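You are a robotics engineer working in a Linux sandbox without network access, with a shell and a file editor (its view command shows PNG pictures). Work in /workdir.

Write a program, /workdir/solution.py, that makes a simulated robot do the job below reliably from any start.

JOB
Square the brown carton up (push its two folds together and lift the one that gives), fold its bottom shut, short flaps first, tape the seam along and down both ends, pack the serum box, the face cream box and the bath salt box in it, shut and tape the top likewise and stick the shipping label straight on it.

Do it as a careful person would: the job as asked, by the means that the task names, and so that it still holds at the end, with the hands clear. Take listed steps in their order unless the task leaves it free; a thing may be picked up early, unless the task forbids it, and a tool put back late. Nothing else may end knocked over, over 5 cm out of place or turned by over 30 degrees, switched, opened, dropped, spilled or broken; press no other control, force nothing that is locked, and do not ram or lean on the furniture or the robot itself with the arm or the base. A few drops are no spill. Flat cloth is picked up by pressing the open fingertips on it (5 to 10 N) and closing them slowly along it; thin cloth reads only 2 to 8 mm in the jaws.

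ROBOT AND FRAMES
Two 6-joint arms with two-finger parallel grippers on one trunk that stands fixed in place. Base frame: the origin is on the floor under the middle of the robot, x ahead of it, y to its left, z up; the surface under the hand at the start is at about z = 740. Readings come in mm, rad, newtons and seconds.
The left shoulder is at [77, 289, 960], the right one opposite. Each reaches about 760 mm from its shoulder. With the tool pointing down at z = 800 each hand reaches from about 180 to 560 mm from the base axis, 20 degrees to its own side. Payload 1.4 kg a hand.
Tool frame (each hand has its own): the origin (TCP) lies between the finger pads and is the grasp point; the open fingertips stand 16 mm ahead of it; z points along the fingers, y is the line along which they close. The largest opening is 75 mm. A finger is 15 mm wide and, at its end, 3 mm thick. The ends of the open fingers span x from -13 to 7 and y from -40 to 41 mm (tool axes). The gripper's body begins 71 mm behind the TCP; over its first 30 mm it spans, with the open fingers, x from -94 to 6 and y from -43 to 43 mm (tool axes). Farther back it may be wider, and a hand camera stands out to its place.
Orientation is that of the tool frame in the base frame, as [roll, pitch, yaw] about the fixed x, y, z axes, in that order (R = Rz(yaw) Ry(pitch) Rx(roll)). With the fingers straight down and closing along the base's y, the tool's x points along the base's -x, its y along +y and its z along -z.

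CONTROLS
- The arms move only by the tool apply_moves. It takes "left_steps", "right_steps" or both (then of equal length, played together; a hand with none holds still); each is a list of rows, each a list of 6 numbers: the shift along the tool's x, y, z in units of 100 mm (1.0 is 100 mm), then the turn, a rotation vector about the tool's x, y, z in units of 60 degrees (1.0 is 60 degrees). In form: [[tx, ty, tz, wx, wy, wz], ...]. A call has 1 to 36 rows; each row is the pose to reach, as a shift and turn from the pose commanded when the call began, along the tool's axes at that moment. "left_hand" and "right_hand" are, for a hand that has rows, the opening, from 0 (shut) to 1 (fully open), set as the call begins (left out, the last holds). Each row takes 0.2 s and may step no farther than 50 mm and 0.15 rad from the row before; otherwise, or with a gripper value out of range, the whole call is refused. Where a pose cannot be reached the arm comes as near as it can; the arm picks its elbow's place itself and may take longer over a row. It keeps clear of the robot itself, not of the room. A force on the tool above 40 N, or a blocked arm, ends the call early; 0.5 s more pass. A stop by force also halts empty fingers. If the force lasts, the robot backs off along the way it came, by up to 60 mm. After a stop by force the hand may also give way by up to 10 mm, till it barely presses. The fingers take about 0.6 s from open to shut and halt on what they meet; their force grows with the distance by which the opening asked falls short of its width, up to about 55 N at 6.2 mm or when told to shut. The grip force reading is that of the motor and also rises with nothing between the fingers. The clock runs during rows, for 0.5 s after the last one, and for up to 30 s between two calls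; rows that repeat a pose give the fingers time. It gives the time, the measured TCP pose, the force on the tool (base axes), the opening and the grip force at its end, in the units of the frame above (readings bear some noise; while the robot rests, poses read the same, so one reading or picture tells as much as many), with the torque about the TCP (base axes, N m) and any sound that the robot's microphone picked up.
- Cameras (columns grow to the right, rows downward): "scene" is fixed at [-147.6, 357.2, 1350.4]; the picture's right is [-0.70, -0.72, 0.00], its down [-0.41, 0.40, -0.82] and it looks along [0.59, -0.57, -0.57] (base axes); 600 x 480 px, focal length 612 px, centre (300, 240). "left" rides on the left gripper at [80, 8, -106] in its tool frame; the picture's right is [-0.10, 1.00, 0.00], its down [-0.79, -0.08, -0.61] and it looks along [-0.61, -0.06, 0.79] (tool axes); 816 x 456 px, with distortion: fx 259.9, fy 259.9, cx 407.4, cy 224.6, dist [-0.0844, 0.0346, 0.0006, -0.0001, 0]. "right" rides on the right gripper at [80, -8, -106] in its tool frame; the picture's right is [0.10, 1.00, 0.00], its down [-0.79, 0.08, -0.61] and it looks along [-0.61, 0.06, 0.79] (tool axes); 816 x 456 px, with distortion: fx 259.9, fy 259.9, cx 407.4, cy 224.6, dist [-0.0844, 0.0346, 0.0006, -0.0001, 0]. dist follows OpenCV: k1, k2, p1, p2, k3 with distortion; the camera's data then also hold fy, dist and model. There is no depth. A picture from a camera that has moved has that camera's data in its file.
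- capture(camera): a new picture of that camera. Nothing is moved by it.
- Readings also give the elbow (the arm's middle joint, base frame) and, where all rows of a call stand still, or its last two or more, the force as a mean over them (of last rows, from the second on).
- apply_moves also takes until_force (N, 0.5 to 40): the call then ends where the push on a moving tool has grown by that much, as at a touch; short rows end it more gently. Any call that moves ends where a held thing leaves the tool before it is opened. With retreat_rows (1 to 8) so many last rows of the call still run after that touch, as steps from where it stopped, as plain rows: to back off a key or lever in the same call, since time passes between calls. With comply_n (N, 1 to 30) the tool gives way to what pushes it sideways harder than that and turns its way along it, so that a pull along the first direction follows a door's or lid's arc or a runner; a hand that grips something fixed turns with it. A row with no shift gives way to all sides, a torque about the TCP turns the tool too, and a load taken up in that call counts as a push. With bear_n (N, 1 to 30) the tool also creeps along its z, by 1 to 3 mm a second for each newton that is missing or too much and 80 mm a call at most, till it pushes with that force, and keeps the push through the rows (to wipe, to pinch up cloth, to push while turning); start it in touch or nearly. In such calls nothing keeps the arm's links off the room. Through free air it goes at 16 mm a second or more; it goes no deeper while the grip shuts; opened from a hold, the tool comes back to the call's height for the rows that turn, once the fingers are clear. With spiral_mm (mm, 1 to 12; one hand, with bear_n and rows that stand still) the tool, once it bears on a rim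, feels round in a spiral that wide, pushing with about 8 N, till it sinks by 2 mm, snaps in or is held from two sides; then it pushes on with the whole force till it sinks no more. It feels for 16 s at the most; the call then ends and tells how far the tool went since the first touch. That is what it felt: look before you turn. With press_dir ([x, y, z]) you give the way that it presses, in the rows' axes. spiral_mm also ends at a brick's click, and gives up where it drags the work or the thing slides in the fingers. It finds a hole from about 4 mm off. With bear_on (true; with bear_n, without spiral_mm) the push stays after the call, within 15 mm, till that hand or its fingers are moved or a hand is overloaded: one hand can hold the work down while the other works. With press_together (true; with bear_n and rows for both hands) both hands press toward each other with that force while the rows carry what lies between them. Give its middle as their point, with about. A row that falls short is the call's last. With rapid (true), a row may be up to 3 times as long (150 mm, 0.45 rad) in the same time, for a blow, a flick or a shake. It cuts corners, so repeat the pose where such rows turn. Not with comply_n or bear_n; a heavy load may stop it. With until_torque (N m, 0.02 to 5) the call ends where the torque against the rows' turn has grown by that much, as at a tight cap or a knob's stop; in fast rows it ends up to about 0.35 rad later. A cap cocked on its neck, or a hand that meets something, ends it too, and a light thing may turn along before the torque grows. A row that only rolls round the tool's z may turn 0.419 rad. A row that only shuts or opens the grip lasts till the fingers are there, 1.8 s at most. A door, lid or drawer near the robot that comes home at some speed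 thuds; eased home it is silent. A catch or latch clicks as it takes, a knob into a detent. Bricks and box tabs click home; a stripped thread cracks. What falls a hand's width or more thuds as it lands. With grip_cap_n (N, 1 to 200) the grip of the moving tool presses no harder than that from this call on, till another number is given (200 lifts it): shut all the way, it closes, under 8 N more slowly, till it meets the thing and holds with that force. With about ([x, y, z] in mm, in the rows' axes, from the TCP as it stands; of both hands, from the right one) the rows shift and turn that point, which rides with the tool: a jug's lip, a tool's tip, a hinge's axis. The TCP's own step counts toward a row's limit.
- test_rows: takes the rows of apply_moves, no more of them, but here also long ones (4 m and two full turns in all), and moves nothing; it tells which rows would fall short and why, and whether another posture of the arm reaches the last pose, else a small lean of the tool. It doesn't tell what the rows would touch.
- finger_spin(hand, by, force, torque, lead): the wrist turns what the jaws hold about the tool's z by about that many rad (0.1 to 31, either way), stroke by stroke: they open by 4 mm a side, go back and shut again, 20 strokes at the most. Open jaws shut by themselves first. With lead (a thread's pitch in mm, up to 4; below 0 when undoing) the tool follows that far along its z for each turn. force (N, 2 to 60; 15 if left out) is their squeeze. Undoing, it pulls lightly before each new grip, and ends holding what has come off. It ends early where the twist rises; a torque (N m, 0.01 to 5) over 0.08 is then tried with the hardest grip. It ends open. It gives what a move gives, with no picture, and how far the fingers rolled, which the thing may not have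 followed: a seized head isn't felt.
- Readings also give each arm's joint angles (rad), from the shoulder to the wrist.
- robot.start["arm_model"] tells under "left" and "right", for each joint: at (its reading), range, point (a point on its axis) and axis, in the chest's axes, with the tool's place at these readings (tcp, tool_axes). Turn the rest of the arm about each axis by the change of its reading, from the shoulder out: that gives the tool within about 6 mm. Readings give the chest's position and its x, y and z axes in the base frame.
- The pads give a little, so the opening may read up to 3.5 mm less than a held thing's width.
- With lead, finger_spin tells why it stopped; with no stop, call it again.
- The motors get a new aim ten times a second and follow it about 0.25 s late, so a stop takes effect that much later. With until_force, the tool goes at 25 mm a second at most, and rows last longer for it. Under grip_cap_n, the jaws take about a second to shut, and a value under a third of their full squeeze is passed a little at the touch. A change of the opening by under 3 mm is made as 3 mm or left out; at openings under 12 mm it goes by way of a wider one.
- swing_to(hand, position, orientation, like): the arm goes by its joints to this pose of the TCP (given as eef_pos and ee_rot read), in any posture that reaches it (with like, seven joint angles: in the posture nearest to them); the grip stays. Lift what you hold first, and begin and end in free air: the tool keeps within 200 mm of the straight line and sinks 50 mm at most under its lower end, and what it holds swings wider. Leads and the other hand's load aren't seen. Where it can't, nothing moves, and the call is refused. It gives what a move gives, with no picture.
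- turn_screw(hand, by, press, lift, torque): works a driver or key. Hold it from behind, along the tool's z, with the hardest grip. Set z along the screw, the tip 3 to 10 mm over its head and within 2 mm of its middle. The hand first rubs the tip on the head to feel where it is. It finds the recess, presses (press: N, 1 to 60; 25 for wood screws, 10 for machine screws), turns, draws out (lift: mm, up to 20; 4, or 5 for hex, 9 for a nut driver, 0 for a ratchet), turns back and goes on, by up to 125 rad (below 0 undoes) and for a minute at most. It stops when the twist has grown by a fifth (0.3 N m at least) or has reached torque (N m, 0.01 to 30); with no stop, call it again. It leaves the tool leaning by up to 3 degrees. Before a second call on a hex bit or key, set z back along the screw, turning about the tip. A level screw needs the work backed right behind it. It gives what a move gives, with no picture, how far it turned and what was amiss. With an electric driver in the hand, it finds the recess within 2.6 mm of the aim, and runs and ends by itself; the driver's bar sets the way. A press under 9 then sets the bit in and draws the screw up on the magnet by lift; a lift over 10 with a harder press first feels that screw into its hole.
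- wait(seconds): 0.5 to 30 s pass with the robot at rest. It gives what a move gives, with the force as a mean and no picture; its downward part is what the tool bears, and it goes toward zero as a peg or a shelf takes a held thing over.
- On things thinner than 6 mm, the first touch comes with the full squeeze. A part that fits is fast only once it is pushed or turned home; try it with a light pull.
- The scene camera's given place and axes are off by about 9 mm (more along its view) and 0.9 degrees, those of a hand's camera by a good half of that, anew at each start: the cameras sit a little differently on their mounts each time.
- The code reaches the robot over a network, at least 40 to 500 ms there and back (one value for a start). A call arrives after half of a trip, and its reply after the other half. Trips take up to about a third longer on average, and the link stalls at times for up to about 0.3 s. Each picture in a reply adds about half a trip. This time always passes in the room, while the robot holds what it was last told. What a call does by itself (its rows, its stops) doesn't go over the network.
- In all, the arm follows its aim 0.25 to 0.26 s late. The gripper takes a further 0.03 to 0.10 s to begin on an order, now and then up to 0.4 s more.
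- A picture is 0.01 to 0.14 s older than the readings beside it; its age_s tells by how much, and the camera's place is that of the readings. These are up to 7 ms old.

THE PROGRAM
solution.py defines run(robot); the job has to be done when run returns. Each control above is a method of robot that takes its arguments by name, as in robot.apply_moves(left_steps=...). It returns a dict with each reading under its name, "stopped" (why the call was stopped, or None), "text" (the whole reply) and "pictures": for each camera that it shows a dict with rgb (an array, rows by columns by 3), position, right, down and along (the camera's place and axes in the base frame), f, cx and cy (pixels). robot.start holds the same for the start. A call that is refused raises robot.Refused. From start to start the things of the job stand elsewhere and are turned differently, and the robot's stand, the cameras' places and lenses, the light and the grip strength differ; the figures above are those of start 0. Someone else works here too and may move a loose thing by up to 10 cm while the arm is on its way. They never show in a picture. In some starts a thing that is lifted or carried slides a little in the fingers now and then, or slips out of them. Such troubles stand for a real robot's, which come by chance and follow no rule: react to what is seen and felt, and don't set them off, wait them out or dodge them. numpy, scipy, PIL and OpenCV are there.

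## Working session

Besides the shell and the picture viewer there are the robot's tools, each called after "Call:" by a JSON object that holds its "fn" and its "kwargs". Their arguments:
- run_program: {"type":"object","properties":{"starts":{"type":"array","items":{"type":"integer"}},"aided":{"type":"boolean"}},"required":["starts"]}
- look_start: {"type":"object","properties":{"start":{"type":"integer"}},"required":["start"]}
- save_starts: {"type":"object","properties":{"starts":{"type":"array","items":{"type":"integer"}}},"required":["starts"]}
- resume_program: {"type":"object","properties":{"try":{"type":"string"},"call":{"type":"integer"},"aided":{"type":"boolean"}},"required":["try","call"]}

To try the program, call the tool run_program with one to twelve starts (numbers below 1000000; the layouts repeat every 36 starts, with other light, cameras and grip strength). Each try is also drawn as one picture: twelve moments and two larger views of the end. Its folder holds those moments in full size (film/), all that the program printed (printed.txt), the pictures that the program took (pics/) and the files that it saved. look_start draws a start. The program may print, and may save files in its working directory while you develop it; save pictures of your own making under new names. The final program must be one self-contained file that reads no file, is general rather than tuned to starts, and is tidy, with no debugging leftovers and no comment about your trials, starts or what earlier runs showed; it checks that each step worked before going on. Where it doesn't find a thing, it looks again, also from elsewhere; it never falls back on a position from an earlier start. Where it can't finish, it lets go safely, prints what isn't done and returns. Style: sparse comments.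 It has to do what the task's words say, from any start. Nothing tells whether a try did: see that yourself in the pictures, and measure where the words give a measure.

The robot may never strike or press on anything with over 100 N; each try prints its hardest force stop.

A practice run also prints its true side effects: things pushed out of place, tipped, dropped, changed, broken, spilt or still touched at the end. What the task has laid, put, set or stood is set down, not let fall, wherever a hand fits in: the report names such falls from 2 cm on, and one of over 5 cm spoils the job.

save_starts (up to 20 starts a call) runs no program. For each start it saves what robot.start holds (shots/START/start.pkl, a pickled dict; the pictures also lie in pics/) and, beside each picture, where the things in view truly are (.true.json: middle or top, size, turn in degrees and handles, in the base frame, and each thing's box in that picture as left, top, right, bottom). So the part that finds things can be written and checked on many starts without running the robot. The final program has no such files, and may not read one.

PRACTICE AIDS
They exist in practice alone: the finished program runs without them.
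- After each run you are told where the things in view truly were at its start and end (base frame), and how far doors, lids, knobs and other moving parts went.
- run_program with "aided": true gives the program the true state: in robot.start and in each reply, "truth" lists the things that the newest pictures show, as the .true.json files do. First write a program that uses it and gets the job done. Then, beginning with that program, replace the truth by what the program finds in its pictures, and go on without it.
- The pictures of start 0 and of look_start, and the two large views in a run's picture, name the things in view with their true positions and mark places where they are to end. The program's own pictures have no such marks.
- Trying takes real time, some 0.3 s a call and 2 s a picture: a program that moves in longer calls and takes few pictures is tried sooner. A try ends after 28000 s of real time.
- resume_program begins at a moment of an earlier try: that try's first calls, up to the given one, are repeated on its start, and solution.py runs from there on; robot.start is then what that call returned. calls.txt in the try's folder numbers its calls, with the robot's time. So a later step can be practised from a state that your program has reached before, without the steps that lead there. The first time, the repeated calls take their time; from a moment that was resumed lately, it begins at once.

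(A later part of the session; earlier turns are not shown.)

```bash
cd /workdir; wc -l lib/*.py
```

```text
   209 lib/a_geom.py
   197 lib/b2_cam.py
   245 lib/b3_find.py
   168 lib/b4_carton.py
   188 lib/b5_look.py
   333 lib/b_motion.py
   149 lib/c_flaps.py
   227 lib/d_tape.py
   139 lib/dev.py
   111 lib/f_turn.py
   165 lib/g_pack.py
   207 lib/h_square.py
    79 lib/i_label.py
    52 lib/j_job.py
  2469 total
```

```bash
cd /workdir; cat lib/a_geom.py lib/b_motion.py
```

```text
import contextlib
import copy
import itertools
import re

import cv2
import numpy as np
from scipy.optimize import least_squares
from scipy.spatial.transform import Rotation

HANDS = ("left", "right")
OTHER = {"left": "right", "right": "left"}
SIDE = {"left": 1.0, "right": -1.0}
X, Y, Z = np.eye(3)
TABLE = 740.0


# ---------------------------------------------------------------- geometry

def unit(v):
    v = np.asarray(v, float)
    return v / np.linalg.norm(v, axis=-1, keepdims=True)


def dot(a, b):
    return (a * b).sum(-1)


def rot(axis, deg):
    v = unit(axis) * np.radians(np.asarray(deg, float))[..., None]
    return Rotation.from_rotvec(v.reshape(-1, 3)).as_matrix().reshape(v.shape[:-1] + (3, 3))


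def rotvec(R):
    return Rotation.from_matrix(R.reshape(-1, 3, 3)).as_rotvec().reshape(R.shape[:-1])


def pose(p=(0, 0, 0), R=np.eye(3)):
    p, R = np.asarray(p, float), np.asarray(R, float)
    T = np.zeros(np.broadcast_shapes(p.shape[:-1], R.shape[:-2]) + (4, 4))
    T[..., :3, :3], T[..., :3, 3], T[..., 3, 3] = R, p, 1.0
    return T


def inv(T):
    return np.linalg.inv(T)


def put(T, pts):
    return np.asarray(pts, float) @ T[:3, :3].T + T[:3, 3]


def spun(R, v):
    return (R[..., :3, :3] @ np.asarray(v, float)[..., None])[..., 0]


def frame(z, x):
    """Axes with the given z, and x as near to the given one as can be."""
    z = unit(z)
    x = unit(x - z * dot(np.asarray(x, float), z)[..., None])
    z = np.broadcast_to(z, x.shape)
    return np.stack([x, np.cross(z, x), z], -1)


def heading(deg):
    a = np.radians(deg)
    return np.stack([np.cos(a), np.sin(a), 0.0 * a], -1)


def bearing(v):
    return float(np.degrees(np.arctan2(v[1], v[0])))


def wrap(deg, period=360.0):
    return (deg + period / 2) % period - period / 2


def grid_of(*axes):
    return np.array(list(itertools.product(*axes)), float)


def shifted(T, d):
    return pose(T[..., :3, 3] + d, T[..., :3, :3])


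def blend(A, B, s):
    R = A[:3, :3] @ Rotation.from_rotvec(s * rotvec(A[:3, :3].T @ B[:3, :3])).as_matrix()
    return pose(A[:3, 3] + s * (B[:3, 3] - A[:3, 3]), R)


def apart(A, B):
    """Distance and angle between poses."""
    cos = ((A[..., :3, :3] * B[..., :3, :3]).sum((-1, -2)) - 1) / 2
    return np.linalg.norm(B[..., :3, 3] - A[..., :3, 3], axis=-1), np.arccos(np.clip(cos, -1, 1))


def orientations(axis, upto, step=12, rolls=20):
    """Tool orientations whose fingers lie within upto degrees of axis."""
    F = frame(axis, np.array([-1.0, 0.013, -0.7]))
    zs = [F[:, 2]]
    for t in np.radians(np.arange(step, upto + 1, step)):
        a = np.linspace(0, 2 * np.pi, max(4, int(2 * np.pi * np.sin(t) / np.radians(step))), endpoint=False)
        zs += list(np.c_[np.sin(t) * np.cos(a), np.sin(t) * np.sin(a), np.full(len(a), np.cos(t))] @ F.T)
    return (frame(np.array(zs), F[:, 0] + 0.01)[:, None] @ rot(Z, np.arange(0, 360, rolls))).reshape(-1, 3, 3)


# ---------------------------------------------------------------- the arm

Q_LO = np.array([-2.583, -1.536, 0.035, -1.536, 0.035, -2.059])
Q_HI = np.array([3.019, 2.059, 3.054, 1.536, 3.107, 2.059])
UPPER, FORE, FORE_BEND = 264.0, float(np.hypot(245.0, 60.0)), float(np.arctan2(60.0, 245.0))
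WRIST, HAND_LEN, HAND_OFF = 74.0, 166.3, 44.0
TIP = np.array([1.0, 0.0, 16.0])
TIP_CORNERS = np.array([[x, y, 16.0] for x in (7, -5) for y in (2, -2)])


def root(hand):
    return np.array([60.0, 300.0 * SIDE[hand], 960.0])


def nominal_mount(hand):
    return pose([79.5, 7.7 * SIDE[hand], -106.0], frame([-0.6092, -0.0597 * SIDE[hand], 0.7908], [-0.0975 * SIDE[hand], 0.9952, 0.0]))


def links(hand, q):
    """Points on the six joint axes, the axes, and the tool's pose."""
    s = SIDE[hand]
    q1, q2, q3, q4, q5, q6 = (np.asarray(q)[..., i, None] for i in range(6))
    e = np.cos(q1) * X - s * np.sin(q1) * Y
    n = np.cos(q1) * Y + s * np.sin(q1) * X
    along = lambda a: np.sin(a) * e + np.cos(a) * Z
    shoulder = root(hand) + 20.0 * e
    elbow = shoulder + UPPER * along(q2)
    wrist = elbow + FORE * along(q2 + q3 - FORE_BEND)
    d = along(q2 + q3 + q4)
    centre = wrist + WRIST * d
    b = s * (q5 - np.pi / 2)
    z, y0 = np.cos(b) * d + np.sin(b) * n, np.cos(b) * n - np.sin(b) * d
    k = np.cross(n, d)
    x = np.cos(q6) * k - s * np.sin(q6) * y0
    T = pose(centre + HAND_LEN * z + HAND_OFF * x, np.stack([x, np.cross(z, x), z], -1))
    points = np.stack([root(hand) + 0 * e, shoulder, elbow, wrist, centre, centre], -2)
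    return points, np.stack([-s * Z + 0 * e, n, n, n, -s * k, -s * z], -2), T


def fk(hand, q):
    return links(hand, q)[2]


def ik(hand, T):
    """Joint angles for a tool pose, and the reach to spare in units of 100 mm."""
    s = SIDE[hand]
    x, z = T[..., :3, 0], T[..., :3, 2]
    v = T[..., :3, 3] - HAND_LEN * z - HAND_OFF * x - root(hand)
    yaw = np.arctan2(v[..., 1], v[..., 0])
    e, n = heading(np.degrees(yaw)), heading(np.degrees(yaw) + 90)
    b = np.arcsin(np.clip(dot(z, n), -1, 1))
    a4 = np.arctan2(dot(z, e), z[..., 2]) % (2 * np.pi)
    d = np.sin(a4)[..., None] * e + np.cos(a4)[..., None] * Z
    r, h = dot(v, e) - 20.0 - WRIST * np.sin(a4), v[..., 2] - WRIST * np.cos(a4)
    reach = np.hypot(r, h)
    bend = np.arccos(np.clip((reach ** 2 - UPPER ** 2 - FORE ** 2) / (2 * UPPER * FORE), -1, 1))
    q2 = np.arctan2(r, h) - np.arctan2(FORE * np.sin(bend), UPPER + FORE * np.cos(bend))
    q3 = bend + FORE_BEND
    y0 = np.cos(b)[..., None] * n - np.sin(b)[..., None] * d
    roll = np.arctan2(dot(x, y0), dot(x, np.cross(y0, z)))
    return np.stack([-s * yaw, q2, q3, a4 - q2 - q3, np.pi / 2 + s * b, -s * roll], -1), (UPPER + FORE - 4.0 - reach) / 100.0


def hand_balls(opening):
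    """Spheres (x, y, z, radius) round the hand in its tool frame; the first four are the fingertips."""
    finger = [(7, 2, 16), (-5, 2, 16), (7, 6, -10), (-22, 6, -10), (8, 15, -32), (-42, 15, -28), (-66, 20, -39),
              (-92, 24, -45), (8, 25, -60), (-42, 25, -60), (-92, 24, -65)]
    balls = [(x, s * (opening / 2 + y), z, 0) for x, y, z in finger for s in (-1, 1)]
    balls += [(x, y, -85, 15) for x in (-8, -44, -80) for y in (-32, 0, 32)]
    balls += [(-44, 0, -120, 36), (-44, 0, -166, 46), (85, 0, -122, 24), (50, 0, -125, 9), (20, 0, -125, 9)]
    return np.array(balls, float)


def box(p, R, half):
    return pose(p, R), np.asarray(half, float)


def corners(T, half, more):
    """Points round a box that is widened by more."""
    return put(T, np.r_[grid_of((-1, 0, 1), (-1, 0, 1), (1,)), grid_of((-1, 1), (-1, 1), (-1,))] * (half + [more, more, 0]))


def box_gap(balls, T, half):
    d = np.abs((balls[..., :3] - T[:3, 3].astype(np.float32)) @ T[:3, :3].astype(np.float32)) - half.astype(np.float32)
    out = np.maximum(d, 0)
    return np.sqrt(np.einsum("...i,...i", out, out)) + np.minimum(np.maximum(np.maximum(d[..., 0], d[..., 1]), d[..., 2]), 0) - balls[..., 3]


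def clearance(balls, boxes):
    gap = np.full(balls.shape[:-2], 200.0)
    for T, half in boxes:
        gap = np.minimum(gap, box_gap(balls, T, half).min(-1))
    return gap


def ball_gap(A, B):
    a, b = A[..., :3] - np.float32([400, 0, 900]), B[..., :3] - np.float32([400, 0, 900])
    d2 = dot(a, a)[..., :, None] + dot(b, b)[..., None, :] - 2 * a @ np.swapaxes(b, -1, -2)
    return (np.sqrt(np.maximum(d2, 0)) - A[..., :, None, 3] - B[..., None, :, 3]).min((-1, -2))


TRUNK = [box([0, 0, 700], np.eye(3), [135, 360, 200])] + [box([60, y, 950], np.eye(3), [60, 60, 60]) for y in (-300, 300)]
TOP = [box([600, 0, TABLE - 50], np.eye(3), [450, 1200, 50])]
from a_geom import *
def trace(*a):  #D
    f = lambda w, i=0: w.arm.hand[0] + ':' + ','.join(f'{k[:4]}{m[i]:.1f}' for k, m in w.margins.items())  #D
    print('   ', *[f(x) if isinstance(x, Ways) else f(*x) if isinstance(x, tuple) and isinstance(x[0], Ways) else np.round(x, 1).tolist() if isinstance(x, (np.ndarray, float, np.floating)) else x for x in a], flush=True)  #D


# ---------------------------------------------------------------- moving

STIFFNESS = np.array([80.0, 80, 80, 10, 10, 10])
STICTION = np.array([.005, .012, .011, .010, .008, .007])
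NO_FORCE = np.zeros(3)


class Failed(Exception):
    pass


class Stopped(Failed):
    pass


class Moved(Failed):
    pass


class Arm:
    """One arm: its calibration, what it was told, and what it holds."""

    def __init__(self, hand):
        self.hand = hand
        self.base, self.offset, self.mount = np.eye(4), np.zeros(6), nominal_mount(hand)
        self.q = self.read = self.command = self.aim = None
        self.opening = self.width = 75.0
        self.push, self.play, self.gripping = NO_FORCE, np.zeros(6), False
        self.wood = np.zeros(3, np.float32)
        self.release()

    def hold(self, balls, weight=0.0, centre=NO_FORCE, lever=NO_FORCE):
        self.held, self.weight, self.centre, self.lever = balls, weight, centre, lever

    def release(self):
        self.hold(np.zeros((0, 4)))

    def tool(self, q):
        return self.base @ fk(self.hand, q + self.offset)

    @property
    def at(self):
        return self.tool(self.q)

    @property
    def goal(self):
        return self.tool(self.aim)

    def solve(self, T):
        """Joint readings for a true tool pose, and their least distance to a limit."""
        q, spare = ik(self.hand, inv(self.base) @ T)
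        q = q - self.offset
        return q, np.minimum(np.minimum(q - Q_LO, Q_HI - q).min(-1), 3 * spare)

    def balls(self, q, opening=None):
        """Spheres round the hand, what it holds and, last of all, five along the forearm."""
        points, _, T = links(self.hand, q + self.offset)
        B = np.r_[hand_balls(self.width if opening is None else opening), self.held]
        k = np.linspace(0, 1, 5)[:, None]
        P = np.concatenate([B[:, :3] @ np.swapaxes(T[..., :3, :3], -1, -2) + T[..., None, :3, 3],
                            points[..., 3:4, :] * (1 - k) + points[..., 2:3, :] * k], -2)
        radii = np.broadcast_to(np.r_[B[:, 3], 46, 38, 38, 45, 55][:, None], P.shape[:-1] + (1,))
        return np.concatenate([put(self.base, P), radii], -1).astype(np.float32)

    def lag(self, q, force):
        """How far the soft joints give under a force of the tool and the weight that it carries."""
        points, axes, T = links(self.hand, q)
        levers = lambda p: np.cross(axes, ((T[..., :3, 3] + spun(T, p))[..., None, :] - points) / 1000)
        return (dot(levers(self.lever), force[..., None, :]) + self.weight * levers(self.centre)[..., 2]) / STIFFNESS

    def told(self, T, force):
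        """Spheres round the bare arm as it is commanded; by this the robot judges whether the arms would meet."""
        q = self.solve(T)[0]
        return np.delete(self.balls(q + self.lag(q, force), 26.0), slice(-5 - len(self.held), -5), -2)

    def order(self, q, force):
        self.play = np.clip(self.play + 1.5 * (q - self.aim), -STICTION, STICTION)
        self.aim, self.push = q, force
        return fk(self.hand, np.clip(q + self.play + self.lag(q, force), Q_LO + .01, Q_HI - .01))

    def exerted(self):
        """The force of the tool, by how far the joints trail their command."""
        idle = self.lag(self.q, NO_FORCE)
        J = np.array([self.lag(self.q, e) - idle for e in np.eye(3)]).T
        return np.linalg.lstsq(J, ik(self.hand, self.command)[0] - self.q - self.play - idle, rcond=None)[0]


class Ways:
    """Candidate tool paths (candidates x keys) of one arm, scored by their worst margin; 1 is ample."""

    def __init__(self, arm, T, opening=0.0, count=600):
        q, room = arm.solve(T)
        keep = np.argsort(-room.min(1))[:max(int((room.min(1) > 0.08).sum()), 10)]
        self.arm, self.T, self.index, self.count = arm, T[keep], keep, count
        self.balls = arm.balls(q[keep], opening)
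        self.margins = {"reach": room[keep].min(1) / 0.25, "trunk": clearance(self.balls[..., :-3, :], TRUNK).min(1) / 25}
        self.bonus = -0.12 * np.abs(q[keep, 0] - arm.aim).max(-1)

    def clear(self, name, boxes, mm, keys=slice(None), first=0):
        self.margins[name] = clearance(self.balls[:, keys, first:], boxes).min(1) / mm
        return self.prune()

    def slope(self, touched, keys, give=0.0):
        """The fingers have to stand off what their tips touch."""
        far = np.minimum(np.linalg.norm(hand_balls(0)[4:, :3] - TIP, axis=1), 70)
        gaps = [box_gap(self.balls[:, k, 4:4 + len(far)], *b) / far for k, b in zip(keys, touched)]
        self.margins["slope"] = (np.min(gaps, (0, 2)) + give) / 0.25
        return self.prune()

    def score(self):
        M = np.array(list(self.margins.values()))
        return np.minimum(M.min(0), 1.3) + 0.2 * np.minimum(M, 2).mean(0) + self.bonus

    def prune(self, count=None):
        keep = np.argsort(-self.score())[:count or self.count]
        self.T, self.balls, self.index, self.bonus = self.T[keep], self.balls[keep], self.index[keep], self.bonus[keep]
        self.margins = {k: m[keep] for k, m in self.margins.items()}
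        return self

    def margin(self, i=0):
        return np.min([m[i] for m in self.margins.values()], 0)

    def by_group(self, groups, size):
        """The best margin in each group of size candidates."""
        best = np.full(groups, -9.0)
        np.maximum.at(best, self.index // size, self.margin(slice(None)))
        return best

    def best(self):
        trace('way', self.arm.hand, self)  #D
        if self.margin() < 0:
            raise Failed("the hand cannot get there")
        return list(self.T[0])


def best_pair(a, b, keys=(-1,)):
    """The best two ways of the two arms that keep apart."""
    ia, ib = (np.unique(np.geomspace(1, len(w.T), 36).astype(int) - 1) for w in (a, b))
    A, B = (w.balls[i][:, [min(k, w.T.shape[1] - 1) for k in keys], ::2] for w, i in ((a, ia), (b, ib)))
    gap = np.array([ball_gap(one, B).min(1) for one in A])
    sa, sb = a.score()[ia][:, None], b.score()[ib][None]
    i, j = np.unravel_index(np.argmax(np.minimum(np.minimum(sa, sb), (gap - 15) / 22) + 0.3 * (sa + sb)), gap.shape)
    trace('pair', round(float(gap[i, j])), (a, ia[i]), (b, ib[j]))  #D
    if min(a.margin(ia[i]), b.margin(ib[j]), gap[i, j]) < 0:
        raise Failed("the hands cannot get there")
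    return a.T[ia[i]], b.T[ib[j]]


POINTING = orientations(-Z, 96)


def fingertip_paths(points, normals, turns=None, facing=0.15):
    """Poses of shut fingers whose tips touch a surface at the points, in all orientations that face it."""
    R = POINTING[:, None] if turns is None else (turns[:, None] @ POINTING[None, :, None]).reshape(-1, len(points), 3, 3)
    R = np.broadcast_to(R, (len(R), len(points), 3, 3))
    R = R[(dot(R[..., 2], normals) < -facing).all(1)]
    return touching(points, normals, R)


def touching(points, normals, R):
    tips = TIP_CORNERS @ np.swapaxes(R, -1, -2)
    middle = tips.mean(-2)
    sunk = dot(tips, normals[..., None, :]).min(-1) - dot(middle, normals)
    return pose(points - middle - sunk[..., None] * normals, R)


def resting_pose(hand):
    return pose([300, 380 * SIDE[hand], 980], frame([0.2, 0, -1], -X))


class Mover:
    def __init__(self, robot):
        self.robot, self.heard = robot, ""
        self.arms = {h: Arm(h) for h in HANDS}
        self.left, self.right = self.arms["left"], self.arms["right"]
        self.rng = np.random.default_rng(0)
        self.note(robot.start)
        for arm in self.arms.values():
            arm.command, arm.aim = arm.read, arm.q

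    def note(self, reply):
        for h, arm in self.arms.items():
            if h + "_eef_pos" in reply:
                arm.read = pose(reply[h + "_eef_pos"], Rotation.from_euler("xyz", reply[h + "_ee_rot"]).as_matrix())
                arm.q, arm.opening = np.delete(reply[h + "_joint angles"], 2), reply[h + "_opening"]
        return reply

    def call(self, name, **args):
        return self.note(getattr(self.robot, name)(**args))

    def play(self, paths, grips=None, hold=0, fast=False, **options):
        """Runs lists of (joint readings, force) as rows."""
        grips = grips or {}
        paths = {h: paths.get(h) or [(self.arms[h].aim, self.arms[h].push)] for h in {*paths, *grips}}
        count = max(map(len, paths.values())) + hold
        keys = {h: [self.arms[h].order(*p[min(i, len(p) - 1)]) for i in range(count)] for h, p in paths.items()}
        for h, width in grips.items():
            self.arms[h].width, self.arms[h].gripping = width, False
            options[h + "_hand"] = width / 75.0
        if fast:
            options["rapid"] = True
        rows, resumes = self.rows(keys, fast), 4
        while rows:
            steps = {}
            for h, p in rows.items():
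                D = inv(self.arms[h].command) @ np.array(p[:36])
                steps[h + "_steps"] = np.c_[D[:, :3, 3] / 100, rotvec(D[:, :3, :3]) / (np.pi / 3)].tolist()
                self.arms[h].command = p[:36][-1]
            reply = self.call("apply_moves", **steps, **options)
            self.heard += "".join(line for line in reply["text"].splitlines() if line.startswith("heard"))
            if not reply["stopped"] and "out of reach" not in reply["text"]:
                rows = {h: p[36:] for h, p in rows.items() if p[36:]}
                continue
            # A stop resets the commands of both arms. A hand that only touched a thing may also be said to have lost it.
            lost = re.search(r"row (\d+) \((\w+) hand\): the held thing", reply["stopped"] or "")
            if not (lost and resumes) or self.arms[lost[2]].gripping:
                self.settle()
                raise Stopped(reply["stopped"] or "a pose is out of reach")
            left = {h: p[min(int(lost[1]), len(p)) - 1:] for h, p in rows.items()}
            keys = {h: left.get(h) or [arm.command] * len(next(iter(left.values()))) for h, arm in self.arms.items()}
            self.resync()
            rows, resumes = self.rows({h: [blend(self.arms[h].command, p[0], 0.5)] + p for h, p in keys.items()}, fast), resumes - 1

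    def rows(self, keys, fast):
        """The commands that lead through the keys in steps that are allowed."""
        limit = np.array([49.0, 0.148]) * (3 if fast else 1)
        legs = {h: list(zip([self.arms[h].command] + p, p)) for h, p in keys.items()}
        parts = np.max([[np.max(apart(*leg) / limit) for leg in p] for p in legs.values()], 0).astype(int) + 1
        return {h: [blend(*leg, (j + 1) / n) for leg, n in zip(p, parts) for j in range(n)] for h, p in legs.items()}

    def resync(self):
        """Sets the arms' commands to where they stand."""
        for arm in self.arms.values():
            arm.command = arm.read
            with contextlib.suppress(self.robot.Refused):
                self.call("swing_to", hand=arm.hand, position=arm.read[:3, 3].tolist(), like=np.insert(arm.q, 2, 0.0).tolist(),
                          orientation=Rotation.from_matrix(arm.read[:3, :3]).as_euler("xyz").tolist())

    def settle(self):
        self.resync()
        for arm in self.arms.values():
            arm.aim, arm.push, arm.play = arm.q, NO_FORCE, np.zeros(6)

    def grip(self, hand, force, hold, **goal):
        self.go(grips={hand: 0}, hold=hold, options=dict(grip_cap_n=force), **goal)
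        self.arms[hand].gripping = True
        return self.arms[hand].opening

    def ungrip(self, hand, opening, hold, **goal):
        self.go(grips={hand: opening}, hold=hold, options=dict(grip_cap_n=200), **goal)

    def go(self, mm=35.0, rad=0.12, rows=1, grips=None, hold=0, options=None, **goals):
        """Straight moves, in step for both hands, through lists of poses or of (pose, force)."""
        legs = {}
        for h, G in goals.items():
            G = [g if isinstance(g, tuple) else (g, NO_FORCE) for g in (G if isinstance(G, list) else [G])]
            legs[h] = [(self.arms[h].goal, self.arms[h].push)] + G
        paths = {h: [] for h in legs}
        for i in range(max(map(len, legs.values()), default=1) - 1):
            moving = {h: L[i:i + 2] for h, L in legs.items() if i + 1 < len(L)}
            n = max([rows] + [int(np.ceil(np.max(apart(a[0], b[0]) / np.array([mm, rad])))) for a, b in moving.values()])
            for h, ((A, f), (B, g)) in moving.items():
                for s in np.arange(1, n + 1) / n:
                    paths[h].append((self.arms[h].solve(blend(A, B, s))[0], f + (g - f) * s))
        self.play(paths, grips, hold, **(options or {}))

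    def curve(self, arm, goal, boxes, other, opening, margin=25.0):
        """A joint-space curve to goal that keeps off the boxes and the other arm, and how badly it fails to."""
        s = np.linspace(0, 1, 25)[:, None]
        line, bows = arm.aim + s * (goal - arm.aim), np.c_[3 * s * (1 - s) ** 2, 3 * s * s * (1 - s)]

        def gaps(Q):
            B = arm.balls(Q, opening)
            gap = np.minimum(clearance(B, boxes), clearance(B[..., :-3, :], TRUNK))
            return B, gap if other is None else np.minimum(gap, ball_gap(B, other) - 35)

        ends, end_gaps = gaps(line[[0, -1]])

        def cost(bend):
            Q = np.clip(line + bows @ bend, np.minimum(Q_LO + .05, line), np.maximum(Q_HI - .05, line))
            Q[..., 2] = np.maximum(Q[..., 2], np.minimum(0.55, line[:, 2]))
            B, gap = gaps(Q)
            away = [np.linalg.norm(B[..., ::6, :3] - e[::6, :3], axis=-1).min(-1) for e in ends]
            need = np.minimum(margin, np.minimum(end_gaps[0] + 0.15 * away[0], end_gaps[1] + 0.15 * away[1]) - 2)
            T = fk(arm.hand, Q)
            mm, rad = apart(T[..., 1:, :, :], T[..., :-1, :, :])
            short = np.maximum(need - gap, 0)
            return np.maximum(mm / 45, rad / 0.14).sum(-1) + short.sum(-1) + 2 * short.max(-1), short.max(-1), Q

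        best = [c[0] for c in cost(np.zeros((1, 2, 6)))]
        for attempt in range(4):
            if best[1] < 4 + 2 * attempt:
                break
            mean, spread = np.zeros((2, 6)), np.full((2, 6), 0.3 + 0.15 * attempt)
            for _ in range(7):
                bend = mean + spread * self.rng.standard_normal((40, 2, 6))
                bend[0] = mean
                total, short, Q = cost(bend)
                elite = np.argsort(total)[:6]
                mean, spread = bend[elite].mean(0), 0.5 * spread + 0.4 * bend[elite].std(0)
                if total[elite[0]] < best[0]:
                    best = [total[elite[0]], short[elite[0]], Q[elite[0]]]
        return best[2], best[1]

    def travel(self, boxes, grips=None, speed=1.0, **goals):
        """Free moves round the obstacles, of both hands at once where they can pass each other."""
        grips = grips or {}
        wide = {h: max(arm.width, grips.get(h, 0)) for h, arm in self.arms.items()}
        goal = {h: self.arms[h].solve(T)[0] for h, T in goals.items()}
        shape = lambda h, q: self.arms[h].balls(q, wide[h])
        if len(goal) == 2:
            plan = {h: self.curve(self.arms[h], goal[h], boxes, None, wide[h]) for h in HANDS}
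            gap = ball_gap(*(shape(h, plan[h][0]) for h in HANDS))
            if gap.min() < min(58, gap[0] - 2, gap[-1] - 2):
                first = max(HANDS, key=lambda h: ball_gap(shape(h, plan[h][0]), shape(OTHER[h], self.arms[OTHER[h]].aim)).min())
                for h in (first, OTHER[first]):
                    self.travel(boxes, {k: v for k, v in grips.items() if k == h}, speed, **{h: goals[h]})
                return
        else:
            plan = {h: self.curve(self.arms[h], goal[h], boxes, shape(OTHER[h], self.arms[OTHER[h]].aim), wide[h]) for h in goal}
        if max(short for _, short in plan.values()) > 18:
            raise Failed("no free way for the arm")
        steps = [apart(T[1:], T[:-1]) for T in (fk(h, Q) for h, (Q, _) in plan.items())]
        time = np.r_[0, np.cumsum(np.max([np.maximum(mm / 45, rad / 0.135) for mm, rad in steps], 0) / speed + 1e-6)]
        when = np.linspace(0, time[-1], int(time[-1]) + 2)[1:]
        paths = {h: [(q, NO_FORCE) for q in np.array([np.interp(when, time, c) for c in Q.T]).T] for h, (Q, _) in plan.items()}
        self.play(paths, grips, fast=speed > 1)
```

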